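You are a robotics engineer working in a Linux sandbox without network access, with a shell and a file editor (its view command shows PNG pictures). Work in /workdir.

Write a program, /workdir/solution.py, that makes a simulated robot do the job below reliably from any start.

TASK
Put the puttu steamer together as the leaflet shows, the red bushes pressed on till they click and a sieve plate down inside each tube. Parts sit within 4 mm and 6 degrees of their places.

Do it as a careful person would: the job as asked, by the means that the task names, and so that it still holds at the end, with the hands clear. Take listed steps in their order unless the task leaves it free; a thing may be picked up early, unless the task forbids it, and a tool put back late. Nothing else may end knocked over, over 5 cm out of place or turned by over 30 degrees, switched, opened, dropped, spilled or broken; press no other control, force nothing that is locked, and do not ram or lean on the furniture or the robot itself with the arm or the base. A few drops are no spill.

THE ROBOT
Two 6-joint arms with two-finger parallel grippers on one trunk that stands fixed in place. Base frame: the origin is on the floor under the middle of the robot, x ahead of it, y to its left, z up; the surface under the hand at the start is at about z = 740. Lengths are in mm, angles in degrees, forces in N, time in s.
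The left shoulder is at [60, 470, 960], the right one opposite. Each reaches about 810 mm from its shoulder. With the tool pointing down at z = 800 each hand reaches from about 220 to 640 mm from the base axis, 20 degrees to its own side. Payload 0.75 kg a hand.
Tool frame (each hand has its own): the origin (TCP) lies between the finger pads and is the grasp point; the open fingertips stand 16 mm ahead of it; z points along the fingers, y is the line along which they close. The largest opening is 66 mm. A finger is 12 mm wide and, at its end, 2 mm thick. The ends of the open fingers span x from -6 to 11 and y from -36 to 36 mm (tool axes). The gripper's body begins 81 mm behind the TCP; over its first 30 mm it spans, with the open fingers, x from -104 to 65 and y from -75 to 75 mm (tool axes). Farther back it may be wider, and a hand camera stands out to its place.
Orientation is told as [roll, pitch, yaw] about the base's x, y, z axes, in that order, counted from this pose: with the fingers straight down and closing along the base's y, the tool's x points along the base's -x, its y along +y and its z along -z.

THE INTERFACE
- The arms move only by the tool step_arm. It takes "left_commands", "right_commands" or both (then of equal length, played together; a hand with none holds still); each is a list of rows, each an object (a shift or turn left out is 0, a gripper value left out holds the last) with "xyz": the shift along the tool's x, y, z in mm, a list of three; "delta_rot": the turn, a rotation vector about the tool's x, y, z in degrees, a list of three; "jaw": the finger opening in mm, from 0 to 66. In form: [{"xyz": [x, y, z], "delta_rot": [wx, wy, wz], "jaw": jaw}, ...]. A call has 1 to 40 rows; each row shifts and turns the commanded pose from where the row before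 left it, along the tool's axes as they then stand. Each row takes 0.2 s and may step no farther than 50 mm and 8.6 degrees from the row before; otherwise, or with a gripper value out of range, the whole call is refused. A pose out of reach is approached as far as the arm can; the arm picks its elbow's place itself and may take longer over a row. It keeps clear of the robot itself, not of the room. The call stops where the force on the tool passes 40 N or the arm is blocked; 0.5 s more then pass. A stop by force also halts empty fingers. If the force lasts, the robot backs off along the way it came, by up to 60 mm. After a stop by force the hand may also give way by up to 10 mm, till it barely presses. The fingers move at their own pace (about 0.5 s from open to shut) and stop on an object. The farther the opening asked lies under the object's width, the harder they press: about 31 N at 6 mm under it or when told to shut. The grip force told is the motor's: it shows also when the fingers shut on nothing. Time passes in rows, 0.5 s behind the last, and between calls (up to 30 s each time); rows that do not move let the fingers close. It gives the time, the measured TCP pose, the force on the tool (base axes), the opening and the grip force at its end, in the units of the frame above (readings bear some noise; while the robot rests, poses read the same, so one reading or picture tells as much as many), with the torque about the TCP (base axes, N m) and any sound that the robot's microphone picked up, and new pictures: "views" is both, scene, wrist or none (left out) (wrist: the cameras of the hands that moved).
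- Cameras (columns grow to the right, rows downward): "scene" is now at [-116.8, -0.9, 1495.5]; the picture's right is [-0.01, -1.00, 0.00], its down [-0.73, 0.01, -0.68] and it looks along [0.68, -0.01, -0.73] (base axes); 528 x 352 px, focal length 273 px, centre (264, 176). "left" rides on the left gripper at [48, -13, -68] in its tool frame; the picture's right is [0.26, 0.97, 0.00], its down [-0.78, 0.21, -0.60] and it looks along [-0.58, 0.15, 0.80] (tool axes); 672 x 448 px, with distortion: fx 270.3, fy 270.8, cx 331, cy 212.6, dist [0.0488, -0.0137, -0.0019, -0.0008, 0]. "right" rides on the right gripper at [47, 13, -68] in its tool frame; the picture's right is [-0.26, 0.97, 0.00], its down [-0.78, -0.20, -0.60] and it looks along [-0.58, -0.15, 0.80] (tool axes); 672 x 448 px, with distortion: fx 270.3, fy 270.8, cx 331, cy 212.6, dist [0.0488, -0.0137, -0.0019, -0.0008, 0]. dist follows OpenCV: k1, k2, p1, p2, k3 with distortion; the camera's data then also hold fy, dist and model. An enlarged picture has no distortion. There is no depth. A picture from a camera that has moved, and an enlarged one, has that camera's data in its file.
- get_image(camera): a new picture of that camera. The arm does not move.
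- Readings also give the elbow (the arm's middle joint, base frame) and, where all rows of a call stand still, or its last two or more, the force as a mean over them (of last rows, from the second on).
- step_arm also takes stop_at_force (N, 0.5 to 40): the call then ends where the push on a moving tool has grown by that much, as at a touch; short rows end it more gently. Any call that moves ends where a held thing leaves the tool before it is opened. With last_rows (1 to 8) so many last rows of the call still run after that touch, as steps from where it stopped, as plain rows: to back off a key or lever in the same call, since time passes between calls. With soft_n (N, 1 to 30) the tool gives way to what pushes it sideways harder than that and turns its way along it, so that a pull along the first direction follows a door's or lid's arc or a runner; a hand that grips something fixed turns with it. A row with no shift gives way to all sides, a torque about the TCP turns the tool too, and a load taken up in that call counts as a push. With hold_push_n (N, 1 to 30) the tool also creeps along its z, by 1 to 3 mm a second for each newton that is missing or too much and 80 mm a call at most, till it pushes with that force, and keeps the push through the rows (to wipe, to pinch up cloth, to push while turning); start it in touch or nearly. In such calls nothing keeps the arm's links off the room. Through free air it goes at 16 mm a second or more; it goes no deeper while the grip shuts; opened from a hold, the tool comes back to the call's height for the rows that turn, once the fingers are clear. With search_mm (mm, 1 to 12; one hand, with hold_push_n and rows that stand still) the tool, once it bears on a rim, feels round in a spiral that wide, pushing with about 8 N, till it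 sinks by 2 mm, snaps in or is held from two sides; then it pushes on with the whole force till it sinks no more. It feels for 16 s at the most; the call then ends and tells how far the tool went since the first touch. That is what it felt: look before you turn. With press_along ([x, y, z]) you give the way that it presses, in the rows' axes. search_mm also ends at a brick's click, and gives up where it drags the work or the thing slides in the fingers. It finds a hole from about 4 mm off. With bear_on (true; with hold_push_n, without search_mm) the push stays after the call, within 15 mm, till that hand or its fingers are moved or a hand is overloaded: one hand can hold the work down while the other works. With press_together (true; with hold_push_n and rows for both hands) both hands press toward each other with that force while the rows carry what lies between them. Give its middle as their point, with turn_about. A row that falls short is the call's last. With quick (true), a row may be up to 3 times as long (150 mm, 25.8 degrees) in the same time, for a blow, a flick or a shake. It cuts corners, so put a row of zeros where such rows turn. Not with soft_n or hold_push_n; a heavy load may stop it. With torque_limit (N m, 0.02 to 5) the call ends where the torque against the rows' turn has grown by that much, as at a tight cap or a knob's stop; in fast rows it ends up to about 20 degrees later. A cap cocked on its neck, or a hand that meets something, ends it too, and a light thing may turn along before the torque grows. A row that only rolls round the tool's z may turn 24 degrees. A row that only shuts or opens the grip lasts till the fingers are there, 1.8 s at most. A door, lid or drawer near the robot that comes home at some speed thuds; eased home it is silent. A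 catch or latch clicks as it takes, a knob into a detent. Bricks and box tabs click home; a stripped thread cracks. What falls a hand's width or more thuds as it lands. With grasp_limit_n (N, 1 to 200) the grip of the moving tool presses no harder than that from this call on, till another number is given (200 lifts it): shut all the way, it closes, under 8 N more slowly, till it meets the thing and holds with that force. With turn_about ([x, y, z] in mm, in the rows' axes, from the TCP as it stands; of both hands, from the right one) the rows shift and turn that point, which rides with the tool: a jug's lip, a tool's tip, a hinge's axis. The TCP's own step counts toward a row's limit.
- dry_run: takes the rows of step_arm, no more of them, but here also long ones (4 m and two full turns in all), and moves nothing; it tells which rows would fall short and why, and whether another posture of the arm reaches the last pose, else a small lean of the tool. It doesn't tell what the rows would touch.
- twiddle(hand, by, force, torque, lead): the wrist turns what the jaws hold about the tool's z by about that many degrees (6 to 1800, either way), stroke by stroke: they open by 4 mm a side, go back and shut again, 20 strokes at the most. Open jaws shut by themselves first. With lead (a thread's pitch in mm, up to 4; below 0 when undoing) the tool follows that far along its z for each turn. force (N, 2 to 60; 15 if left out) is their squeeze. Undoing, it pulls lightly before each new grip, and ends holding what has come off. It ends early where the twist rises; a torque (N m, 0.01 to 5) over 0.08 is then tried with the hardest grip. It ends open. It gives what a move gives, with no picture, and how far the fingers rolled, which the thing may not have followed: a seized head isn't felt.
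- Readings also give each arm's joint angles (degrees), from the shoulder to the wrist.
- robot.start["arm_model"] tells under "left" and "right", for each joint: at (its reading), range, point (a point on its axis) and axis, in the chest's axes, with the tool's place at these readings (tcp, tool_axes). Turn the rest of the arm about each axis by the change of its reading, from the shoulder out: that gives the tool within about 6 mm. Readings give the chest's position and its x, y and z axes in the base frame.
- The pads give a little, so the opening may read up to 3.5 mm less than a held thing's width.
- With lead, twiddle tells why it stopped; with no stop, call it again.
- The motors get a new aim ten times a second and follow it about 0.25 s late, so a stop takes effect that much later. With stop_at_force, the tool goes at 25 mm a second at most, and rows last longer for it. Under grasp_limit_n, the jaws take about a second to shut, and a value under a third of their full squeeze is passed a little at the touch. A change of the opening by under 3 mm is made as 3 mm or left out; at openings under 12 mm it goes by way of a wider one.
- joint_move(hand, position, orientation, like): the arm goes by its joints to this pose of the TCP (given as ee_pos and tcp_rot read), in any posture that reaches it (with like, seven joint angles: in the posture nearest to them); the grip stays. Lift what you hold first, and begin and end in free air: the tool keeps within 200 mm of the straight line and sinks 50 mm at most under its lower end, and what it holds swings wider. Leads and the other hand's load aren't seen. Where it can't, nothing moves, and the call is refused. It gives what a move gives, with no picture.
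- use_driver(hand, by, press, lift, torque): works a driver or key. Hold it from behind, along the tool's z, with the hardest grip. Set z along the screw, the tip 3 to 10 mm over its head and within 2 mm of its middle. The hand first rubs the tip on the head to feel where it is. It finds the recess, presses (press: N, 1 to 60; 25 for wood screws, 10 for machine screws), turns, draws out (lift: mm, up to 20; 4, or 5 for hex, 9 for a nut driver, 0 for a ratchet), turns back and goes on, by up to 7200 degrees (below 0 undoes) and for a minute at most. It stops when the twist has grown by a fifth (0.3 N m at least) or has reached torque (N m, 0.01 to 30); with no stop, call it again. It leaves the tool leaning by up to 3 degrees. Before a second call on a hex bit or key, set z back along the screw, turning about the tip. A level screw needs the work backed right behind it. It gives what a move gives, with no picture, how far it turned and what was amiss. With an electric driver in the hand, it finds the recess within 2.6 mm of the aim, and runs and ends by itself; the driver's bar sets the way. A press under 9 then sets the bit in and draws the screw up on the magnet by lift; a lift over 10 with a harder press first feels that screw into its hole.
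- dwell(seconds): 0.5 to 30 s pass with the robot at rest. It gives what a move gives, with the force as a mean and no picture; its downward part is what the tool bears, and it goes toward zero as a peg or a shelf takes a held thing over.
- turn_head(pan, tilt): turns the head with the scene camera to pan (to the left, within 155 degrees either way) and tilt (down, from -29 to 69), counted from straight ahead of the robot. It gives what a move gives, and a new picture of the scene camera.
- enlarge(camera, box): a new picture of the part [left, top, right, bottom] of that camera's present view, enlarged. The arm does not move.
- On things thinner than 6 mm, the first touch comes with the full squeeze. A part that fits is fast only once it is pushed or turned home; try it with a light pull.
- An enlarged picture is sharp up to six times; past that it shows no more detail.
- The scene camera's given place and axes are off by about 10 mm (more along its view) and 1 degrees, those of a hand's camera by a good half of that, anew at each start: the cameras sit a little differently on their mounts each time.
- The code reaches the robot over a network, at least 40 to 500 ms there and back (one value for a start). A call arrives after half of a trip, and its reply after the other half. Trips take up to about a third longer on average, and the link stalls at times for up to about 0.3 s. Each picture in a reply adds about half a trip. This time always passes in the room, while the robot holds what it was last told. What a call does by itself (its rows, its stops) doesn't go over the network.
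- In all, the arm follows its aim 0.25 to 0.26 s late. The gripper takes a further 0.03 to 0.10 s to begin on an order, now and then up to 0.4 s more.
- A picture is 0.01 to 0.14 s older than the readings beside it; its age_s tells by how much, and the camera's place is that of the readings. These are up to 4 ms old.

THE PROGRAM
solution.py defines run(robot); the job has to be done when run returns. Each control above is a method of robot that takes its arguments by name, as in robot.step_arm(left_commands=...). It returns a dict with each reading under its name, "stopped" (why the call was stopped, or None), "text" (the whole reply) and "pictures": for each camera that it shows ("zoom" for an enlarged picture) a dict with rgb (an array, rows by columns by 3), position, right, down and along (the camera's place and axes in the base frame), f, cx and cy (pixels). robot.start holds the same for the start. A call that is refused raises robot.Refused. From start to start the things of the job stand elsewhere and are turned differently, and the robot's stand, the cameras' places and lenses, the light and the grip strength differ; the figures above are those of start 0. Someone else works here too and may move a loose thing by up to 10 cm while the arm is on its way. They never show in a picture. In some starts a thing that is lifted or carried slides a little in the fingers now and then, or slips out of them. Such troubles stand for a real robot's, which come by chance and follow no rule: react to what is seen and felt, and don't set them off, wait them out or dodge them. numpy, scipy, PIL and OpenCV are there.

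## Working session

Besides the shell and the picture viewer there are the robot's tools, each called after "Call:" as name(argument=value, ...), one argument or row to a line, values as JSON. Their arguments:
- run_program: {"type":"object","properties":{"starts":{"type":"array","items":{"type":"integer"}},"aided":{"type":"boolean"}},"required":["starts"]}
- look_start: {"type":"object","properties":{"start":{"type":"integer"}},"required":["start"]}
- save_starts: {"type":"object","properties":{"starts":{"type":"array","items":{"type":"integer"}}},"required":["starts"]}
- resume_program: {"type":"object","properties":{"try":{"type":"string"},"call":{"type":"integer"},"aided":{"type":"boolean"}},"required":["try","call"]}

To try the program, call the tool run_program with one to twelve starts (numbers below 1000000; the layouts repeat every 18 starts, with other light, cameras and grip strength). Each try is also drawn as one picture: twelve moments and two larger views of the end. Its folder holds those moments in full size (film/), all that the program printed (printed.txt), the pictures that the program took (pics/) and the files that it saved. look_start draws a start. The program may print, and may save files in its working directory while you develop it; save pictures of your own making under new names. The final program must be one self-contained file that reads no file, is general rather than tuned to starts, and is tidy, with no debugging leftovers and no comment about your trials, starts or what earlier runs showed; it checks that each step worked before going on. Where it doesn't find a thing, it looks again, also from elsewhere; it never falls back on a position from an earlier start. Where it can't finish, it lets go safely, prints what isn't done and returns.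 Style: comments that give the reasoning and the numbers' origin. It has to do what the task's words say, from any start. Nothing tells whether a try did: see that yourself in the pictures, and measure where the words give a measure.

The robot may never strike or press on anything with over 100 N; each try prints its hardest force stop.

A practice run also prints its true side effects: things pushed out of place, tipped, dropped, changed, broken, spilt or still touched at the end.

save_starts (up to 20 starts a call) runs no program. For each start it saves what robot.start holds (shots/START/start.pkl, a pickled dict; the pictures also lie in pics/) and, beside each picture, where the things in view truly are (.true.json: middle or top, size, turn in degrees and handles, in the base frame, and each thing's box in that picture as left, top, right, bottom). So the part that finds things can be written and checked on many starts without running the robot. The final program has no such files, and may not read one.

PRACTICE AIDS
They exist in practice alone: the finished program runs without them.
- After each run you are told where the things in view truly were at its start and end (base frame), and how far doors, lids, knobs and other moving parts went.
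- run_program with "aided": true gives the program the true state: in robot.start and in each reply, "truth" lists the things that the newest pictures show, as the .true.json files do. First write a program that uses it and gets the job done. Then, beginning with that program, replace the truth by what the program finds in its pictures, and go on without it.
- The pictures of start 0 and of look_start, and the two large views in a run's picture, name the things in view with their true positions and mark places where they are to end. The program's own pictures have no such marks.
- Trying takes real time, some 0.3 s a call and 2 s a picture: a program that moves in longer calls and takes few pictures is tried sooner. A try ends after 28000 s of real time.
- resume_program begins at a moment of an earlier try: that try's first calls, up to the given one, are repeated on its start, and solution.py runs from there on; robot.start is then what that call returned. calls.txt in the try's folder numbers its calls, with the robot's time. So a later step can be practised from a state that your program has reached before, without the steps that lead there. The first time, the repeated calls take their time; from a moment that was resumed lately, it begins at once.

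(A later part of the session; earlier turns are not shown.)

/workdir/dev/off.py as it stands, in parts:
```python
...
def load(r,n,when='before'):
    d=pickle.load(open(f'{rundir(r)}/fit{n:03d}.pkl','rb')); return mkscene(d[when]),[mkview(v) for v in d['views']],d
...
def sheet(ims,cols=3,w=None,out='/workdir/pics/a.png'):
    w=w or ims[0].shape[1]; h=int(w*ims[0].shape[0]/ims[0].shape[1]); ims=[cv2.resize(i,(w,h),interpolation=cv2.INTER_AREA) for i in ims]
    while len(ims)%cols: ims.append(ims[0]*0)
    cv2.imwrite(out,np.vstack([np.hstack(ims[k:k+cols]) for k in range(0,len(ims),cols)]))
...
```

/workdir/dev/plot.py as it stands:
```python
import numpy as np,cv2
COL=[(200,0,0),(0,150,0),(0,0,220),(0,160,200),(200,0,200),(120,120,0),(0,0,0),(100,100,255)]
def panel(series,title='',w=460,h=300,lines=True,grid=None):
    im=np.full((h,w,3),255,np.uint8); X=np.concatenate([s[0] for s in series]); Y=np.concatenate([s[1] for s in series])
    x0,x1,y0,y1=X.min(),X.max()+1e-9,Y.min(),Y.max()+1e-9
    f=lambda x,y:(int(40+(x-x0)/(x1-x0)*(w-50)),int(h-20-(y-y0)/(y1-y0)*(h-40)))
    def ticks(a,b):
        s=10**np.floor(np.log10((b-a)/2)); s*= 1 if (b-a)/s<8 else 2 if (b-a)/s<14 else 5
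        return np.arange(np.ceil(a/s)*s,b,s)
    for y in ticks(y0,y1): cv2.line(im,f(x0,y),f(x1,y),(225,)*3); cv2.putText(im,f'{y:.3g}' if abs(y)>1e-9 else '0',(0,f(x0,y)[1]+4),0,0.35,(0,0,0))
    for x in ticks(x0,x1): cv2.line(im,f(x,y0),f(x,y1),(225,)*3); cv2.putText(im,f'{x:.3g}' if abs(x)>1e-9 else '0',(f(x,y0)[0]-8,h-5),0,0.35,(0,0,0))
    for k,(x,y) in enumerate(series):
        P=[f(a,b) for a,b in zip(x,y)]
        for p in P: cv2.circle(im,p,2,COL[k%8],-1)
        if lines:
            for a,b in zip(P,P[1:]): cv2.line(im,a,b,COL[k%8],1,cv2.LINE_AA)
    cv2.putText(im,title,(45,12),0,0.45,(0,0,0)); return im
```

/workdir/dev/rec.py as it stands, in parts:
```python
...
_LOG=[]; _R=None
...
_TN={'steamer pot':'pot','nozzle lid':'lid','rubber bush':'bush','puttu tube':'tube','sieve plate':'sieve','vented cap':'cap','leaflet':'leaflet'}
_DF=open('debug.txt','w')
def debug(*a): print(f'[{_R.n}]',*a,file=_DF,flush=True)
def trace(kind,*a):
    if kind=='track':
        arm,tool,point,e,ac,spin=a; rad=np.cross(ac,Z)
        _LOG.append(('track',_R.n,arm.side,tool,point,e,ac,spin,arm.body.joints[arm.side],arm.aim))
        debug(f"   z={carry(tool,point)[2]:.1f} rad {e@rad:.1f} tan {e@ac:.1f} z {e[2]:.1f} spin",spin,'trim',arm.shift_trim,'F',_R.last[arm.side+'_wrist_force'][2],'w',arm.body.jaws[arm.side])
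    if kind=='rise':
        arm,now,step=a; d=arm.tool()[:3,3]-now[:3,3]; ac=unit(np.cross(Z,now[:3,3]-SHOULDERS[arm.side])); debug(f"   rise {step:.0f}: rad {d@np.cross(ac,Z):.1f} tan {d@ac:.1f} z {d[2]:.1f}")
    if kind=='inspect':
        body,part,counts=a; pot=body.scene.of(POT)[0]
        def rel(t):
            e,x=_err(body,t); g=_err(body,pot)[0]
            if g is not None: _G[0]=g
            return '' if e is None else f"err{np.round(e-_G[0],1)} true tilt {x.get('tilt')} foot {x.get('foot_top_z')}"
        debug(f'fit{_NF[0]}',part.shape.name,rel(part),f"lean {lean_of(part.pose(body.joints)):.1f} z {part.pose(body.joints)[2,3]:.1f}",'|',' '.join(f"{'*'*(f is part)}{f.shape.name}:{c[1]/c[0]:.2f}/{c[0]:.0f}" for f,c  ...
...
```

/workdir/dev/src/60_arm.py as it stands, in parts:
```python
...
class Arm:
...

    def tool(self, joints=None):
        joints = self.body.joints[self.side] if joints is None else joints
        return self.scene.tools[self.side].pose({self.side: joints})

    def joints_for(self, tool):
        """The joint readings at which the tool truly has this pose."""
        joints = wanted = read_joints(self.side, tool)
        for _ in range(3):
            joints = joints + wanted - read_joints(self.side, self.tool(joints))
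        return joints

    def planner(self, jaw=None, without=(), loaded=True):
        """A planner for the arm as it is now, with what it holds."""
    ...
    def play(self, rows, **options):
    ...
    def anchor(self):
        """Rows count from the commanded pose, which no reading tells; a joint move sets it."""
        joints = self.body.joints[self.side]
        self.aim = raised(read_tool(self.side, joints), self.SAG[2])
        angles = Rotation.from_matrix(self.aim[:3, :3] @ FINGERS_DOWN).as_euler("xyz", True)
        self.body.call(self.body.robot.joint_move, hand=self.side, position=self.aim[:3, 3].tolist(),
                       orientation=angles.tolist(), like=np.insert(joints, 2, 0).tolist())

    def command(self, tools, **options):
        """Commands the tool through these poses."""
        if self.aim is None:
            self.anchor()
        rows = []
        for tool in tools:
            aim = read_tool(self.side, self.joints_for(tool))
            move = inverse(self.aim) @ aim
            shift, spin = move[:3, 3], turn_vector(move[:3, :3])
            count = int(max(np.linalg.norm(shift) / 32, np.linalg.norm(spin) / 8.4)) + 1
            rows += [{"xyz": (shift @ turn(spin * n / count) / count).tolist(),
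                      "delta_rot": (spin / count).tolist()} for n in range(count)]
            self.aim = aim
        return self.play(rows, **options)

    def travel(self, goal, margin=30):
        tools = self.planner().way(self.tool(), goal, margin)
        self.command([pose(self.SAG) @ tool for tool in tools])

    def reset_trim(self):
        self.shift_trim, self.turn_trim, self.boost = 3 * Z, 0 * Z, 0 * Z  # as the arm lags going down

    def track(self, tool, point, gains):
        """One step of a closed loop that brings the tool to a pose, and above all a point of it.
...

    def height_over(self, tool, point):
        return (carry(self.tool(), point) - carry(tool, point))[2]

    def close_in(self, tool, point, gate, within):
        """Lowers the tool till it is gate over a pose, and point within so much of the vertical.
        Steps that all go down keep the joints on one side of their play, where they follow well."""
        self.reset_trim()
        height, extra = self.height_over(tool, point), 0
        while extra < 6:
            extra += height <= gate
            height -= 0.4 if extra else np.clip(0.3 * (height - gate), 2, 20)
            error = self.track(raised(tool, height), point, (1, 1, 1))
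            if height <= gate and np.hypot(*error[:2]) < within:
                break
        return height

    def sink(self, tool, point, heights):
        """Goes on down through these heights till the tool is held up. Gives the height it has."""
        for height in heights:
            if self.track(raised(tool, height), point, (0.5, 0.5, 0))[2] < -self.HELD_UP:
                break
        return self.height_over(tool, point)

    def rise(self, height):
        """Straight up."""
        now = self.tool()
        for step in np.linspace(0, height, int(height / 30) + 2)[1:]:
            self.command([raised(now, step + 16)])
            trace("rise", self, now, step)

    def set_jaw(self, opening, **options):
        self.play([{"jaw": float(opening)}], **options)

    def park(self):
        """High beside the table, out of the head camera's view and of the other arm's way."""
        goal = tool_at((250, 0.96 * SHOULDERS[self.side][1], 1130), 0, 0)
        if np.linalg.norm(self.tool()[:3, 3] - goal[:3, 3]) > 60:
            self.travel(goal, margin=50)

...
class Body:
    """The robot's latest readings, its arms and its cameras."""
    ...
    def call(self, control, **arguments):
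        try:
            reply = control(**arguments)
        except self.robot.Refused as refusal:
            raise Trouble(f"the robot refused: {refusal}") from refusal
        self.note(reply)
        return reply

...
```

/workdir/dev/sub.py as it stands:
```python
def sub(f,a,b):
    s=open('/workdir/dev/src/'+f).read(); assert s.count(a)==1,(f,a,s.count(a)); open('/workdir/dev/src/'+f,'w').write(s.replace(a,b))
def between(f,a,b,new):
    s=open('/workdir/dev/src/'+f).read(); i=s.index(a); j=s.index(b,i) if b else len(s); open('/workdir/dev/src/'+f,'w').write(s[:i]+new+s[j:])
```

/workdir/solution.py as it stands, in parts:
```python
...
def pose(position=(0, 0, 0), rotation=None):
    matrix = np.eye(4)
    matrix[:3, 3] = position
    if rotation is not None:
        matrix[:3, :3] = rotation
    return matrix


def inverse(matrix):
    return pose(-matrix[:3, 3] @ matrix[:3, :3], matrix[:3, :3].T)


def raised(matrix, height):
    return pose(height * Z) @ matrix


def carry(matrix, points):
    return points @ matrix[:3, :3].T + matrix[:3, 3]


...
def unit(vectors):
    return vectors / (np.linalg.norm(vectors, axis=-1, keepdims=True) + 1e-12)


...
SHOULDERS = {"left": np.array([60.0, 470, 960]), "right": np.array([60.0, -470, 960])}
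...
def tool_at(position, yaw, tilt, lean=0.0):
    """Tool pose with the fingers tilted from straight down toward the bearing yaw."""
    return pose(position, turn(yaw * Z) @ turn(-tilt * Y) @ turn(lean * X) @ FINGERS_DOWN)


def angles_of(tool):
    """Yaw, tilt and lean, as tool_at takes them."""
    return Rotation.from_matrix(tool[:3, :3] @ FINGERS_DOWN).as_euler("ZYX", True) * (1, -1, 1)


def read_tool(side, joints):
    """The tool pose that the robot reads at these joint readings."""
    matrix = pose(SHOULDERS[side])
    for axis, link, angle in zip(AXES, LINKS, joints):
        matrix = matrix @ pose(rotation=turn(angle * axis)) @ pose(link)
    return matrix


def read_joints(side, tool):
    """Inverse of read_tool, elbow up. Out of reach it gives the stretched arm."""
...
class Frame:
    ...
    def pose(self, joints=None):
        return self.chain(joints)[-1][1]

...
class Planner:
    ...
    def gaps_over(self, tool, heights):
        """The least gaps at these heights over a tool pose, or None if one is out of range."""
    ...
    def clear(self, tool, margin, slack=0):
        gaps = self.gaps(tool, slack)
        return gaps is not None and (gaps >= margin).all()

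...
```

```bash
cd /workdir/dev; python3 - <<'E'
from sub import *
between('60_arm.py','    SAG = 8','    def tool(','''    # The soft joints follow their commands with friction. Each stays put while its command is
    # within PLAY of it, apart from a droop under the weight; both were read off slow sweeps.
    PLAY = np.array([0.13, 0.85, 0.3, 0.18, 0.2, 0.18])
    DROOP = np.array([0, -1.1, -0.2, 0, -0.3, 0])
    HELD_UP = 3.5  # in free air the closed loop follows within 3 mm

    def __init__(self, body, side):
        self.body, self.side, self.scene = body, side, body.scene
        self.grip = self.scene.grips[side]
        self.aim = None  # the commanded pose in the robot's own terms, where it is known
        self.droop = self.DROOP
        self.held = None

''')
sub('60_arm.py','raised(read_tool(self.side, joints), self.SAG[2])','read_tool(self.side, joints + self.droop)')
sub('60_arm.py','''    def command(self, tools, **options):
        """Commands the tool through these poses."""''','''    def command(self, postures, **options):
        """Commands the joints through these readings."""''')
sub('60_arm.py','''        for tool in tools:
            aim = read_tool(self.side, self.joints_for(tool))''','''        for joints in postures:
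            aim = read_tool(self.side, joints + self.droop)''')
sub('60_arm.py','self.command([pose(self.SAG) @ tool for tool in tools])','self.command([self.joints_for(tool) for tool in tools])')
between('60_arm.py','    def reset_trim','    def height_over','''    def track(self, tool, point, gain=0.6):
        """One step in closed loop to a pose nearby: each joint is commanded past its goal by its
        play, and what it then lacks is laid to its droop. Gives how far a point of the tool is off."""
        before, wanted = self.body.joints[self.side], self.joints_for(tool)
        posture = wanted + self.PLAY * np.clip((wanted - before) / 0.1, -1, 1)
        self.command([posture])
        expected = np.clip(before, posture - self.PLAY, posture + self.PLAY)
        self.droop = self.droop + gain * (expected - self.body.joints[self.side])
        trace("track", self, tool, point, before, wanted, posture)
        return carry(self.tool(), point) - carry(tool, point)

''')
between('60_arm.py','    def close_in','    def set_jaw','''    def close_in(self, tool, point, gate, within):
        """Lowers the tool till it is gate over a pose, and point within so much of the vertical.
        Steps that all go down keep the shoulder on one side of its play, where it follows well."""
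        height, extra = self.height_over(tool, point), 0
        while extra < 6:
            extra += height <= gate
            height -= 0.4 if extra else np.clip(0.3 * (height - gate), 2, 20)
            error = self.track(raised(tool, height), point)
            if height <= gate and np.hypot(*error[:2]) < within:
                break
        return height

    def sink(self, tool, point, heights):
        """Goes on down through these heights till the tool is held up. Gives the height it has."""
        for height in heights:
            if self.track(raised(tool, height), point, gain=0.3)[2] > self.HELD_UP:
                break
        return self.height_over(tool, point)

    def rise(self, height):
        """Straight up, slowly at first while the joints turn round in their play."""
        start, risen = self.tool(), 0
        while risen < height:
            risen = min(risen + np.clip(risen, 4, 20), height)
            self.track(raised(start, risen), 0 * Z)

''')
s=open('rec.py').read()
a=s.index("    if kind=='track'"); b=s.index("    if kind=='inspect'")
s=s[:a]+'''    if kind=='track':
        arm,tool,point,before,wanted,posture=a; due=carry(tool,point); e=carry(arm.tool(),point)-due; ac=unit(np.cross(Z,due-SHOULDERS[arm.side])); rad=np.cross(ac,Z); e=np.array([e@rad,e@ac,e[2]])
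        _LOG.append(('track',_R.n,arm.side,tool,point,e,before,wanted,read_joints(arm.side,arm.aim),arm.body.joints[arm.side],arm.droop,_R.tag))
        print(f"[{_R.n}]    z={due[2]:.1f} e",np.round(e,1),'droop',arm.droop,'F',_R.last[arm.side+'_wrist_force'][2],'w',arm.body.jaws[arm.side],file=_TF,flush=True)
'''+s[b:]
s=s.replace("_DF=open('debug.txt','w')","_DF=open('debug.txt','w'); _TF=open('track.txt','w')").replace("s.t=0;","s.t=0; s.tag='';")
open('rec.py','w').write(s)
E
cat > x/sid.py <<'E'
def run(robot):
    body=Body(robot); arm=body.arms['left']
    body.scene.missing=lambda:[]
    arm.park(); r=np.random.default_rng(int(robot.start['left_ee_pos'][0]*10)); n=0
    while n<9:
        L=r.choice([0,107]); z=r.choice([850,950,1060]) if L else r.choice([800,850]); a=np.radians(35); R=r.uniform(280,700)
        T=tool_at(SHOULDERS['left']*(1,1,0)+(R*np.cos(a),R*np.sin(a),z),35+r.normal()*50,r.choice([0,12,24,35,45])); pt=carry(inverse(T),T[:3,3]-L*Z)
        if arm.planner().gaps_over(T,(-15,60)) is None or not arm.planner().clear(T,20): continue
        n+=1; robot.tag='near'; arm.travel(raised(T,38)); body.call(robot.dwell,seconds=3)
        debug(R,z,angles_of(T),arm.joints_for(T),'hover',carry(arm.tool(),pt)-carry(raised(T,38),pt))
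        h=arm.close_in(T,pt,3,.7); robot.tag='in'
        for k in range(1,7): arm.track(raised(T,h-2.5*k),pt,.3)
        robot.tag='up'; body.call(robot.dwell,seconds=1); arm.rise(50)
E
cat src/[1-8]*.py x/sid.py rec.py > ../solution.py
```

```text
(no output)
```

Call:
run_program(
  starts=[1,3,4],
  aided=true,
)

```text
start 1: the program ran to its end; ended at 231 s after 210 calls; force stops 0; side effects: none; picture: runs/021_start1/film.png
truly, at the start (base frame, mm): steamer pot middle [416.0, 87.0, 780.0], turned 179.0 degrees; nozzle lid middle [498.0, 375.0, 762.0], turned -68.0 degrees; puttu tube middle [495.0, -125.0, 803.0], turned 176.0 degrees; sieve plate middle [628.0, -74.0, 797.0], turned -87.0 degrees; vented cap middle [264.0, -11.0, 760.0], turned -108.0 degrees; puttu tube middle [615.0, 13.0, 803.0], turned -100.0 degrees; sieve plate middle [431.0, -208.0, 797.0], turned -53.0 degrees; vented cap middle [279.0, -148.0, 760.0], turned -103.0 degrees; puttu tube middle [588.0, -250.0, 803.0], turned -6.0 degrees; sieve plate middle [509.0, -309.0, 797.0], turned -171.0 degrees; vented cap middle [232.0, -293.0, 760.0], turned -88.0 degrees; rubber bush middle [275.0, 173.0, 747.0], turned -57.0 degrees; rubber bush middle [323.0, 321.0, 747.0], turned -83.0 degrees; rubber bush middle [277.0, 433.0, 747.0], turned -81.0 degrees
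truly, at the end (base frame, mm): steamer pot middle [416.0, 87.0, 780.0], turned 179.0 degrees; nozzle lid middle [498.0, 375.0, 762.0], turned -68.0 degrees; puttu tube middle [495.0, -125.0, 803.0], turned 176.0 degrees; sieve plate middle [628.0, -74.0, 797.0], turned -87.0 degrees; vented cap middle [264.0, -11.0, 760.0], turned -108.0 degrees; puttu tube middle [615.0, 13.0, 803.0], turned -100.0 degrees; sieve plate middle [431.0, -208.0, 797.0], turned -53.0 degrees; vented cap middle [279.0, -148.0, 760.0], turned -103.0 degrees; puttu tube middle [588.0, -250.0, 803.0], turned -6.0 degrees; sieve plate middle [509.0, -309.0, 797.0], turned -171.0 degrees; vented cap middle [232.0, -293.0, 760.0], turned -88.0 degrees; rubber bush middle [275.0, 173.0, 747.0], turned -57.0 degrees; rubber bush middle [323.0, 321.0, 747.0], turned -83.0 degrees; rubber bush middle [277.0, 433.0, 747.0], turned -81.0 degrees
cpu 1 calls 210

start 3: the program ran to its end; ended at 245 s after 213 calls; force stops 0; side effects: none; picture: runs/021_start3/film.png
truly, at the start (base frame, mm): steamer pot middle [380.0, 67.0, 780.0], turned 101.0 degrees; nozzle lid middle [430.0, 333.0, 762.0], turned -21.0 degrees; puttu tube middle [617.0, -10.0, 803.0], turned -162.0 degrees; sieve plate middle [453.0, -354.0, 797.0], turned 4.0 degrees; vented cap middle [495.0, -149.0, 760.0], turned -166.0 degrees; puttu tube middle [387.0, -157.0, 803.0], turned -150.0 degrees; sieve plate middle [322.0, -258.0, 797.0], turned -27.0 degrees; vented cap middle [513.0, -263.0, 760.0], turned -19.0 degrees; puttu tube middle [717.0, -130.0, 803.0], turned 32.0 degrees; sieve plate middle [257.0, -379.0, 797.0], turned 4.0 degrees; vented cap middle [343.0, -403.0, 760.0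], turned -23.0 degrees; rubber bush middle [272.0, 220.0, 747.0], turned 8.0 degrees; rubber bush middle [273.0, 294.0, 747.0], turned 105.0 degrees; rubber bush middle [236.0, 405.0, 747.0], turned 24.0 degrees; leaflet middle [700.0, 278.0, 873.0], turned -97.0 degrees
truly, at the end (base frame, mm): steamer pot middle [380.0, 67.0, 780.0], turned 101.0 degrees; nozzle lid middle [430.0, 333.0, 762.0], turned -21.0 degrees; puttu tube middle [617.0, -10.0, 803.0], turned -162.0 degrees; sieve plate middle [453.0, -354.0, 797.0], turned 4.0 degrees; vented cap middle [495.0, -149.0, 760.0], turned -166.0 degrees; puttu tube middle [387.0, -157.0, 803.0], turned -150.0 degrees; sieve plate middle [322.0, -258.0, 797.0], turned -27.0 degrees; vented cap middle [513.0, -263.0, 760.0], turned -19.0 degrees; puttu tube middle [717.0, -130.0, 803.0], turned 32.0 degrees; sieve plate middle [257.0, -379.0, 797.0], turned 4.0 degrees; vented cap middle [343.0, -403.0, 760.0], turned -23.0 degrees; rubber bush middle [272.0, 220.0, 747.0], turned 8.0 degrees; rubber bush middle [273.0, 294.0, 747.0], turned 105.0 degrees; rubber bush middle [236.0, 405.0, 747.0], turned 24.0 degrees
cpu 1 calls 213

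start 4: the program ran to its end; ended at 234 s after 221 calls; force stops 0; side effects: none; picture: runs/021_start4/film.png
truly, at the start (base frame, mm): steamer pot middle [348.0, 41.0, 780.0], turned -179.0 degrees; nozzle lid middle [466.0, 278.0, 762.0], turned -71.0 degrees; puttu tube middle [601.0, -253.0, 803.0], turned -70.0 degrees; sieve plate middle [440.0, -106.0, 797.0], turned -160.0 degrees; vented cap middle [321.0, -119.0, 760.0], turned -66.0 degrees; puttu tube middle [692.0, -279.0, 803.0], turned -76.0 degrees; sieve plate middle [332.0, -352.0, 797.0], turned 153.0 degrees; vented cap middle [396.0, -267.0, 760.0], turned 98.0 degrees; puttu tube middle [532.0, -114.0, 803.0], turned -160.0 degrees; sieve plate middle [486.0, -275.0, 797.0], turned 34.0 degrees; vented cap middle [255.0, -228.0, 760.0], turned 171.0 degrees; rubber bush middle [540.0, 13.0, 747.0], turned 80.0 degrees; rubber bush middle [276.0, 348.0, 747.0], turned 148.0 degrees; rubber bush middle [444.0, 475.0, 747.0], turned -127.0 degrees
truly, at the end (base frame, mm): steamer pot middle [348.0, 41.0, 780.0], turned -179.0 degrees; nozzle lid middle [466.0, 278.0, 762.0], turned -71.0 degrees; puttu tube middle [601.0, -253.0, 803.0], turned -70.0 degrees; sieve plate middle [440.0, -106.0, 797.0], turned -160.0 degrees; vented cap middle [321.0, -119.0, 760.0], turned -66.0 degrees; puttu tube middle [692.0, -279.0, 803.0], turned -76.0 degrees; sieve plate middle [332.0, -352.0, 797.0], turned 153.0 degrees; vented cap middle [396.0, -267.0, 760.0], turned 98.0 degrees; puttu tube middle [532.0, -114.0, 803.0], turned -160.0 degrees; sieve plate middle [486.0, -275.0, 797.0], turned 34.0 degrees; vented cap middle [255.0, -228.0, 760.0], turned 171.0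 degrees; rubber bush middle [540.0, 13.0, 747.0], turned 80.0 degrees; rubber bush middle [276.0, 348.0, 747.0], turned 148.0 degrees; rubber bush middle [444.0, 475.0, 747.0], turned -127.0 degrees
cpu 1 calls 221
```

```bash
cd /workdir/dev; cat > trk.py <<'E'
from off import *
from plot import *
L=[e for r in sys.argv[1:] for d in glob.glob(f'/workdir/runs/{r}_*') for e in pickle.load(open(d+'/log.pkl','rb')) if e[0]=='track']
tags=np.array([e[11] for e in L]); E=np.array([e[5] for e in L]); k=np.zeros(len(L),int)
for i in range(1,len(L)): k[i]=k[i-1]+1 if tags[i]==tags[i-1] else 0
for t in('near','in','up'):
    for n in range(9 if t=='near' else 6):
        m=(tags==t)&(k==n)
        if m.any(): print(t,n,m.sum(),'mean',E[m].mean(0),'rms',np.sqrt((E[m]**2).mean(0)),'max',np.abs(E[m]).max(0))
dq=np.array([e[9]-e[6] for e in L]); cq=np.array([e[8]-e[9] for e in L])
ims=[]
seg=np.cumsum((tags=='near')&(k==0))
for j in range(6):
    y=cq[:,j]-np.array([np.median(cq[seg==s,j]) for s in seg]); ims.append(panel([(np.clip(dq[tags==t,j],-1,1),np.clip(y[tags==t],-3,1.2)) for t in('near','in','up')],f'c-q vs dq joint {j}',lines=False))
sheet(ims,3)
E
python3 trk.py 021; cat ../runs/021_start1/debug.txt | cut -c1-200
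```

```text
near 0 27 mean [ 1.31 -0.04  3.97] rms [2.38 1.43 5.59] max [ 6.88  4.01 11.64]
near 1 27 mean [0.77 0.05 1.47] rms [1.28 0.87 2.8 ] max [3.64 2.35 7.15]
near 2 27 mean [ 0.24 -0.05  0.56] rms [0.73 0.74 1.68] max [1.44 1.72 3.87]
near 3 27 mean [ 0.28 -0.09  0.49] rms [0.48 0.62 1.18] max [1.02 1.85 3.95]
near 4 27 mean [ 0.19 -0.13  0.04] rms [0.63 0.58 1.07] max [1.38 1.11 2.42]
near 5 27 mean [0.1  0.03 0.14] rms [0.49 0.67 0.99] max [1.25 1.54 2.76]
near 6 27 mean [ 0.1  -0.13  0.25] rms [0.52 0.67 1.03] max [1.38 1.36 1.95]
near 7 27 mean [ 0.25 -0.22  0.23] rms [0.56 0.51 0.93] max [1.81 1.39 1.98]
near 8 21 mean [0.12 0.02 0.05] rms [0.42 0.53 0.92] max [0.95 1.6  2.25]
in 0 27 mean [-0.15  0.03  0.03] rms [0.56 0.62 0.85] max [1.28 2.05 1.92]
in 1 27 mean [-0.11  0.02 -0.09] rms [0.63 0.43 0.98] max [1.67 1.09 2.25]
in 2 27 mean [0.02 0.15 0.26] rms [0.62 0.47 0.82] max [1.14 1.24 1.75]
in 3 27 mean [-0.05  0.15  0.16] rms [0.46 0.51 0.87] max [1.08 1.73 2.16]
in 4 27 mean [0.02 0.03 0.1 ] rms [0.66 0.42 0.66] max [2.1  1.1  1.34]
in 5 27 mean [-0.04  0.09  0.01] rms [0.54 0.51 1.01] max [1.25 1.04 3.25]
up 0 27 mean [-1.14  0.   -3.15] rms [1.35 0.56 3.45] max [2.61 1.71 5.6 ]
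up 1 27 mean [-0.85 -0.01 -2.63] rms [1.2  0.48 3.54] max [2.56 1.08 8.1 ]
up 2 27 mean [-0.49 -0.03 -1.46] rms [0.85 0.58 1.97] max [1.88 1.37 4.5 ]
up 3 27 mean [-0.37 -0.12 -0.85] rms [0.76 0.57 2.13] max [1.62 1.83 8.6 ]
up 4 27 mean [-0.29 -0.16 -0.19] rms [0.78 0.67 1.55] max [1.43 1.75 3.9 ]
[5] 351.7785412023965 800 [48.75 -0.    0.  ] [-35.    18.86 119.71  -0.    41.43  13.75] hover [-0.36  0.13  4.4 ]
[28] 366.58972592735887 1060 [29.53 24.    0.  ] [-36.55 -13.71 108.12   3.24  61.79  -7.95] hover [-0.7  -2.46 -2.49]
[50] 422.28724897397984 1060 [84.13 -0.    0.  ] [-35.    12.48  73.75  -0.    93.77  49.13] hover [0.14 0.15 2.61]
[73] 392.56397406881354 1060 [ 9.6 35.   0. ] [-44.65 -11.93 110.02  23.85  54.54 -44.27] hover [1.55 1.4  0.2 ]
[95] 581.5324391447347 850 [63.25 24.   -0.  ] [-30.69  39.54  74.24 -17.42  46.99  42.34] hover [ 0.43 -0.69  2.8 ]
[120] 392.9254215747341 850 [-28.36  45.     0.  ] [ -55.96   20.28  119.64   60.28   54.12 -127.74] hover [1.23 2.33 9.7 ]
[143] 609.2374601017613 800 [31.92 24.    0.  ] [-35.47  47.4   69.72   2.3   38.94  -5.04] hover [-0.86  1.26  6.9 ]
[167] 535.4983709648609 950 [97.12 24.   -0.  ] [-26.79  31.45  68.61 -23.63  72.88  75.97] hover [-1.85 -1.93 -4.79]
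[189] 313.05721309903635 950 [-49.91  -0.     0.  ] [-35.    -4.54 116.88   0.    67.66 -84.91] hover [3.38 4.45 4.32]
```

View /workdir/pics/a.png

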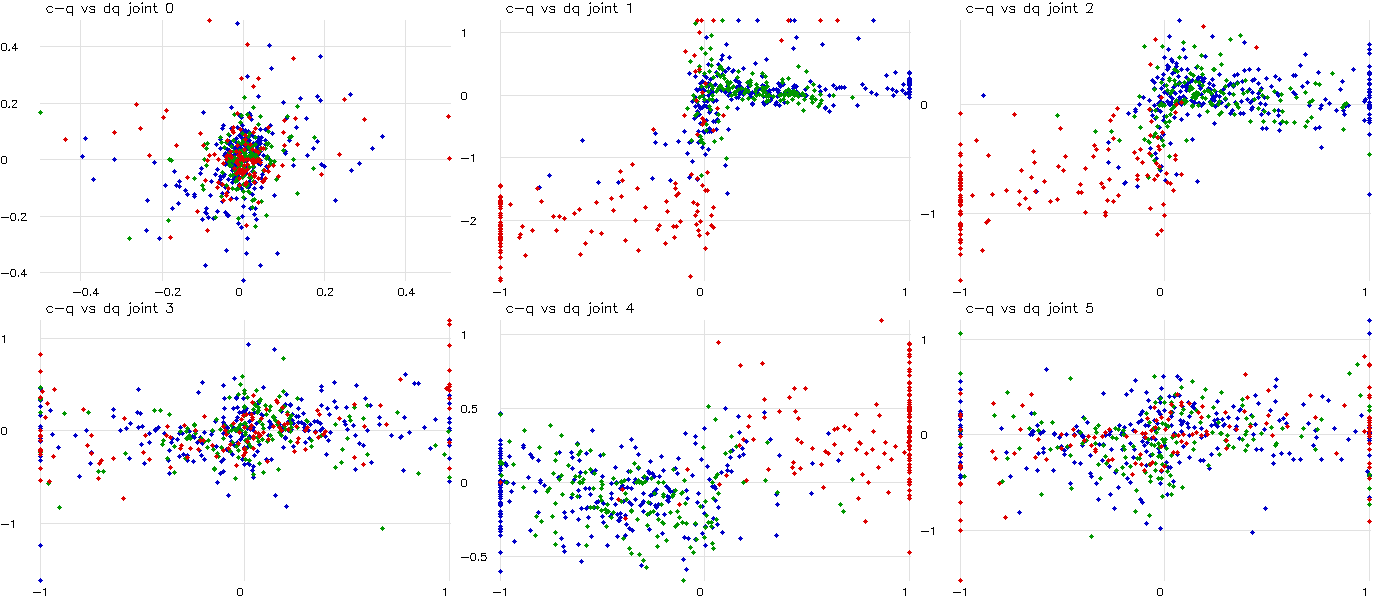

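```bash
cd /workdir/dev; ls . src x; wc -l src/*; cat src/10_base.py src/20_shapes.py
```

```text
.:
G.pkl
base.py
build.sh
cams0.pkl
cams3.pkl
cams6.pkl
deck.py
edgestat.py
fing.py
fing2.py
fr.py
fr2.py
geo0.py
geo1.py
geo2.py
grip.py
k1.py
kin0.py
mont.py
off.py
plant.py
plot.py
pnp.py
rec.py
show.py
src
sub.py
t1.py
t2.py
t3.py
t4.py
trk.py
tune.py
vis0.py
x

src:
10_base.py
20_shapes.py
30_view.py
40_scene.py
50_plan.py
60_arm.py
70_survey.py
80_hands.py
90_run.py

x:
a1.py
lib.py
sid.py
  149 src/10_base.py
  147 src/20_shapes.py
  128 src/30_view.py
  255 src/40_scene.py
  144 src/50_plan.py
  221 src/60_arm.py
  104 src/70_survey.py
  186 src/80_hands.py
   33 src/90_run.py
 1367 total
"""Puts the puttu steamer together in the leaflet's order: lid, bushes, tubes, sieves, caps.

The parts fit with under 2 mm of play, while the arms' readings are off by degrees. So the
program first calibrates arms and cameras on the parts themselves, by fitting the parts' known
edges to pictures, and keeps refining that fit. Before each fitting it measures the held part
and its seat in the same pictures, lowers the part in closed loop, and then checks the result.

Units are mm, degrees and N. A pose is a 4 x 4 matrix, in the base frame unless told otherwise.
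"""
from collections import namedtuple
from contextlib import suppress
from itertools import product

import cv2
import numpy as np
from scipy.spatial.distance import cdist
from scipy.spatial.transform import Rotation


class Trouble(Exception):
    """A step did not work out; the caller looks again and tries anew."""


# ------------------------------------------------------------------------------------ geometry

X, Y, Z = np.eye(3)


def turn(vector):
    """Rotation matrix of a rotation vector in degrees."""
    return cv2.Rodrigues(np.radians(vector, dtype=float))[0]


def turn_vector(rotation):
    return Rotation.from_matrix(rotation).as_rotvec(degrees=True)


def pose(position=(0, 0, 0), rotation=None):
    matrix = np.eye(4)
    matrix[:3, 3] = position
    if rotation is not None:
        matrix[:3, :3] = rotation
    return matrix


def inverse(matrix):
    return pose(-matrix[:3, 3] @ matrix[:3, :3], matrix[:3, :3].T)


def raised(matrix, height):
    return pose(height * Z) @ matrix


def carry(matrix, points):
    return points @ matrix[:3, :3].T + matrix[:3, 3]


def lean_of(matrix):
    """Angle between a pose's z axis and the vertical."""
    return np.degrees(np.arccos(np.clip(matrix[2, 2], -1, 1)))


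def bearing(vector):
    return np.degrees(np.arctan2(vector[1], vector[0]))


def wrap(angle):
    return (angle + 180) % 360 - 180


def unit(vectors):
    return vectors / (np.linalg.norm(vectors, axis=-1, keepdims=True) + 1e-12)


# ----------------------------------------------------------------------------------- the robot

TABLE = 740.0
DECK_FRONT, DECK_TOP = 175.0, 833.0  # the plate that the arms stand on
SIDES = ("left", "right")
SHOULDERS = {"left": np.array([60.0, 470, 960]), "right": np.array([60.0, -470, 960])}
FINGERS_DOWN = np.diag([-1.0, 1, -1])
# From arm_model, with all joints at zero: each joint's axis, the link behind it and its range.
# The model's third joint is fixed and left out here.
AXES = (-Z, Y, Y, -Z, Y, -Z)
LINKS = (0 * Z, 59.5 * X + 300 * Z, 300 * Z, 0 * Z, 0 * Z, 199.75 * Z)
# The ranges are drawn in: off the stops, and off the stretched elbow and the straight wrist,
# where small moves of the tool take large moves of the joints.
RANGES = np.array([(-166, 166), (-95, 61), (30, 168), (-150, 150), (14, 116), (-166, 166)])
OPEN = 66.0


def tool_at(position, yaw, tilt, lean=0.0):
    """Tool pose with the fingers tilted from straight down toward the bearing yaw."""
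    return pose(position, turn(yaw * Z) @ turn(-tilt * Y) @ turn(lean * X) @ FINGERS_DOWN)


def angles_of(tool):
    """Yaw, tilt and lean, as tool_at takes them."""
    return Rotation.from_matrix(tool[:3, :3] @ FINGERS_DOWN).as_euler("ZYX", True) * (1, -1, 1)


def read_tool(side, joints):
    """The tool pose that the robot reads at these joint readings."""
    matrix = pose(SHOULDERS[side])
    for axis, link, angle in zip(AXES, LINKS, joints):
        matrix = matrix @ pose(rotation=turn(angle * axis)) @ pose(link)
    return matrix


def read_joints(side, tool):
    """Inverse of read_tool, elbow up. Out of reach it gives the stretched arm."""
    wrist = carry(tool, -LINKS[5]) - SHOULDERS[side]
    upper, fore, span = np.linalg.norm([LINKS[1], LINKS[2], wrist], axis=1)
    cosines = np.array([upper**2 - fore**2, fore**2 - upper**2]) + span**2
    inner, outer = np.degrees(np.arccos(np.clip(cosines / (2 * span) / (upper, fore), -1, 1)))
    slope = bearing([wrist[2], np.hypot(*wrist[:2])])
    waist = -bearing(wrist)
    shoulder = slope - inner - bearing(LINKS[1][::-2])
    hand = (turn(-waist * Z) @ turn((slope + outer) * Y)).T @ tool[:3, :3]
    return np.array([waist, shoulder, slope + outer - shoulder, -bearing(hand[:, 2]),
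                     lean_of(hand), -bearing(hand[2] * (-1, 1, 1))])


def hand_balls(jaw):
    """Balls (x, y, z, radius) that fill the hand, in the tool frame; sizes as seen from the side."""
    balls = []
    for z, radius in ((14.5, 1.5), (10, 2), (4, 3), (-4, 4.6), (-15, 6.6), (-30, 9.5),
                      (-48, 10.5), (-66, 10.5)):
        half = min(26, 4.5 + 0.44 * (16 - z)) - radius  # the fingers flare toward their roots
        balls += [(3.5 + x * half, y * (jaw / 2 + radius), z, radius)
                  for x, y in product((-1, -0.33, 0.33, 1), (-1, 1))]
    balls += [(x, y, -87, 14) for x, y in product((-16, 2, 20), range(-63, 64, 21))]  # rail
    balls += [(55, y, -77, 14) for y in (-15, 15)]  # hand camera
    balls += [(x, y, z, 18) for (x, z), y in product(((-89, -108), (-68, -117), (-45, -118)),
                                                     (-9, 9))]  # block across from the camera
    balls += [(-10, 0, -113, 25), (0, 0, -150, 38), (0, 0, -180, 36), (0, 0, -205, 36)]  # wrist
    return np.array(balls)


def arm_balls(side, joints, tool, hand):
    """The hand's balls at that tool pose, and those of forearm and upper arm."""
    shoulder = SHOULDERS[side]
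    elbow = shoulder + turn(-joints[0] * Z) @ turn(joints[1] * Y) @ LINKS[1]
    links = np.vstack([np.linspace(carry(tool, -LINKS[5]), elbow, 11),
                       np.linspace(elbow, shoulder, 8)])
    radii = np.r_[hand[:, 3], np.full(10, 33), np.full(9, 48)]
    return np.c_[np.vstack([carry(tool, hand[:, :3]), links]), radii]


# ----------------------------------------------------------------------------------- the parts
# Each part is told in its own frame: the origin in the middle of its foot, z up. The sizes were
# measured on close pictures. Only edges are listed that show in any light; the bare steel sides
# mirror the table and hardly show.

BRIGHT, WARM = 0, 1  # what changes across an edge: the brightness, or red against green and blue
# A circle; fall is the way (outward, upward) in which the cue falls across it. Some show only on
# the side that is NEAR the camera, or FAR from it.
NEAR, FAR = 1, -1
Ring = namedtuple("Ring", "radius height cue fall side at", defaults=[0, (0, 0)])
# The two outlines of a cone from (radius, height) low to high; fall is +1 outward, -1 inward.
Flank = namedtuple("Flank", "low high cue fall")
Line = namedtuple("Line", "start end cue fall")
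# patches: groups of edges that are sought as one. skins: (at, profile) of surfaces of revolution
# that hide things. bulk: (at, inner radius, outer radius, from height, to height) to keep off.
Shape = namedtuple("Shape", "name patches skins bulk yaws", defaults=[(), (), (0,)])

MIDDLE = (0, 0)
NOZZLES = [tuple(46.9 * turn(angle * Z)[:2, 0]) for angle in (90, 210, 330)]

POT = Shape(
    "pot",
    [[Ring(83.3, 79.5, BRIGHT, (1, 0)), Ring(80.1, 79.5, BRIGHT, (-1, 0))]],
    [(MIDDLE, [(0, 0), (72, 0), (86, 14), (91, 35), (83, 79), (80.4, 79)])],
    [(MIDDLE, 0, 91, 0, 60), (MIDDLE, 80, 87, 60, 80)])
LID = Shape(
    "lid",
    [[Ring(85, 10.4, BRIGHT, (1, 0))],
     [Ring(8.5, 12, BRIGHT, (0, 1)), Ring(10.8, 40, BRIGHT, (-1, 0), FAR),
      Flank((8.5, 12), (10.8, 40), BRIGHT, -1)]]
    + [[Ring(12, 27, BRIGHT, (-1, 0), at=at)] for at in NOZZLES],
    [(MIDDLE, [(84.5, 10.2), (8.2, 10.2), (10.5, 40), (0, 40)])]
    + [(at, [(14.5, 10.4), (14.5, 26), (0, 26)]) for at in NOZZLES],
    [(MIDDLE, 0, 85, 0, 10.4), (MIDDLE, 0, 11, 10, 44)] + [(at, 0, 15, 10, 27) for at in NOZZLES],
    range(0, 120, 4))
BUSH = Shape(
    "bush",
    [[Ring(24.2, 2.5, WARM, (1, 0)), Ring(24.3, 13.3, WARM, (1, 0), FAR),
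      Ring(23.6, 13.2, BRIGHT, (1, 0), NEAR), Ring(14.9, 2.2, WARM, (-1, 0)),
      Ring(15.4, 14, BRIGHT, (-1, 0)), Flank((24.4, 1.5), (24.4, 12.8), WARM, 1)]],
    [(MIDDLE, [(15.6, 1.5), (24.1, 1.5), (24.1, 12.8), (22.2, 14.5), (16.8, 14.5), (15.6, 13.5),
               (15.6, 1.5)])],
    [(MIDDLE, 15, 24.5, 0, 15)])
TUBE = Shape(
    "tube",
    [[Ring(25.9, 124.3, BRIGHT, (-1, 0)), Ring(28.3, 124.3, BRIGHT, (1, 0))],
     [Ring(29, 55.4, BRIGHT, (0, 1)), Ring(28, 94, BRIGHT, (0, -1)),
      Flank((29, 55.4), (29, 94.8), BRIGHT, -1)],
     [Ring(19.6, 18, BRIGHT, (-1, 0))]],
    [(MIDDLE, [(27.5, 0), (27.5, 124), (26.4, 124), (26.4, 0)])],
    [(MIDDLE, 26, 28, 0, 125), (MIDDLE, 0, 29, 0, 95)])
SIEVE = Shape(
    "sieve",
    [[Ring(24.4, 2, WARM, (-1, 0))]],
    [(MIDDLE, [(23.7, 1.8), (2, 1.8), (2, 101), (6.2, 101), (6.2, 113), (0, 113)])],
    [(MIDDLE, 0, 24.2, 0, 2), (MIDDLE, 0, 6.5, 0, 114)])
CAP = Shape(
    "cap",
    [[Ring(27.1, 19.5, BRIGHT, (1, 0)), Ring(7.9, 22.5, BRIGHT, (0, 1)),
      Ring(9.9, 36.3, BRIGHT, (-1, 0), FAR), Flank((7.9, 22.5), (9.9, 36.3), BRIGHT, -1)]],
    [(MIDDLE, [(31.5, 0), (31.5, 10), (26.8, 19.3), (7.6, 22.3), (9.6, 36.3), (0, 36.3)])],
    [(MIDDLE, 0, 32, 0, 21), (MIDDLE, 0, 10, 20, 40)])
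# The leaflet's board, which leans back; its frame stands under the middle of its lower edge.
BOARD_WIDTH, BOARD_TOP, BOARD_DEPTH = 420.0, 135 * X + 265 * Z, 193.0
LEAFLET = Shape(
    "leaflet",
    [[Line(-BOARD_WIDTH / 2 * Y, BOARD_WIDTH / 2 * Y, BRIGHT, -X)]
     + [Line(way * BOARD_WIDTH / 2 * Y, way * BOARD_WIDTH / 2 * Y + 0.4 * BOARD_TOP, BRIGHT, way * Y)
        for way in (-1, 1)]],
    yaws=range(-40, 41, 2))


KIT = ((POT, 1), (LID, 1), (BUSH, 3), (TUBE, 3), (CAP, 3), (SIEVE, 3))


def size_of(shape):
    """A part's radius and height."""
    return np.max([(outer, top) for _, _, outer, _, top in shape.bulk], 0)


def fingertips(jaw):
    """The outline of the fingers' ends as their own camera sees it, in the tool frame: front, tip
    and back, triangulated at several openings. The second figure counts from the pad outward."""
    lines = (((8.05, 1.76, 16), (12.3, 10.07, -4), -X), ((8, 0.2, 16), (-0.5, 0.05, 15.65), -Z),
             ((-2, 0.17, 14), (-9.1, 2.12, -6), X))
    return Shape("fingertips", [
        [Line(*(np.array([start, end]) + jaw / 2 * Y) * (1, way, 1), BRIGHT, fall)
         for start, end, fall in lines] for way in (-1, 1)])


def edge_points(edge, eye, scale):
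    """Points along an edge as seen from eye, some 4 px apart (scale is in px per mm), with their
    tangents and the way that the cue falls."""
    if isinstance(edge, Ring):
        angles = np.linspace(0, 2 * np.pi, int(np.clip(1.5 * edge.radius * scale, 12, 80)), False)
        out = np.outer(np.cos(angles), X) + np.outer(np.sin(angles), Y)
        out = out[edge.side * (out[:, :2] @ (eye[:2] - edge.at) - edge.radius) >= 0]
        return np.c_[edge.radius * out + (*edge.at, edge.height),
                     np.outer(out[:, 0], Y) - np.outer(out[:, 1], X),
                     edge.fall[0] * out + edge.fall[1] * Z]
    if isinstance(edge, Line):
        run = edge.end - edge.start
        count = int(np.clip(np.linalg.norm(run) * scale / 4, 3, 30))
        points = edge.start + np.outer(np.linspace(0.1, 0.9, count), run)
        return np.c_[points, np.tile(np.r_[unit(run), edge.fall], (count, 1))]
    (r0, h0), (r1, h1) = edge.low, edge.high
    cosine = (r0 + (r1 - r0) / (h1 - h0) * (eye[2] - h0)) / np.hypot(*eye[:2])
    lines = [np.empty((0, 9))]
    for way in (-1, 1) if abs(cosine) < 0.9 else ():
        out = turn((bearing(eye) + way * np.degrees(np.arccos(cosine))) * Z)[:, 0]
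        line = Line(r0 * out + h0 * Z, r1 * out + h1 * Z, edge.cue, edge.fall * out)
        lines.append(edge_points(line, eye, scale))
    return np.vstack(lines)


def behind_skins(shape, points, eye):
    """Which points the shape hides from eye; all in the shape's frame."""
    hidden = np.zeros(len(points), bool)
    length = np.linalg.norm(eye - points, axis=1, keepdims=True)
    ray = (eye - points) / length
    for at, profile in shape.skins:
        # Each piece of the profile is a cone; a flat one is given a tiny rise.
        start = points - (*at, 0)
        (r0, h0), (r1, h1) = np.transpose(profile[:-1]), np.transpose(profile[1:])
        h1 = h1 + 0.01 * (h0 == h1)
        slope = (r1 - r0) / (h1 - h0)
        radius, growth = r0 + slope * (start[:, 2:] - h0), slope * ray[:, 2:]
        a = (ray[:, :2] ** 2).sum(1, keepdims=True) - growth**2
        b = (start[:, :2] * ray[:, :2]).sum(1, keepdims=True) - radius * growth
        c = (start[:, :2] ** 2).sum(1, keepdims=True) - radius**2
        with np.errstate(all="ignore"):
            for way in (-1, 1):
                along = (way * np.sqrt(b * b - a * c) - b) / a
                height = start[:, 2:] + along * ray[:, 2:]
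                hidden |= ((along > 0.7) & (along < length)
                           & ((height - h0) * (height - h1) < 0)).any(1)
    return hidden


def behind_balls(balls, points, eye):
    length = np.linalg.norm(points - eye, axis=1, keepdims=True)
    centres = balls[:, :3] - eye
    along = ((points - eye) / length) @ centres.T
    nearest = np.clip(along, 0, length)
    return ((centres**2).sum(1) + nearest * (nearest - 2 * along) < balls[:, 3] ** 2).any(1)
```

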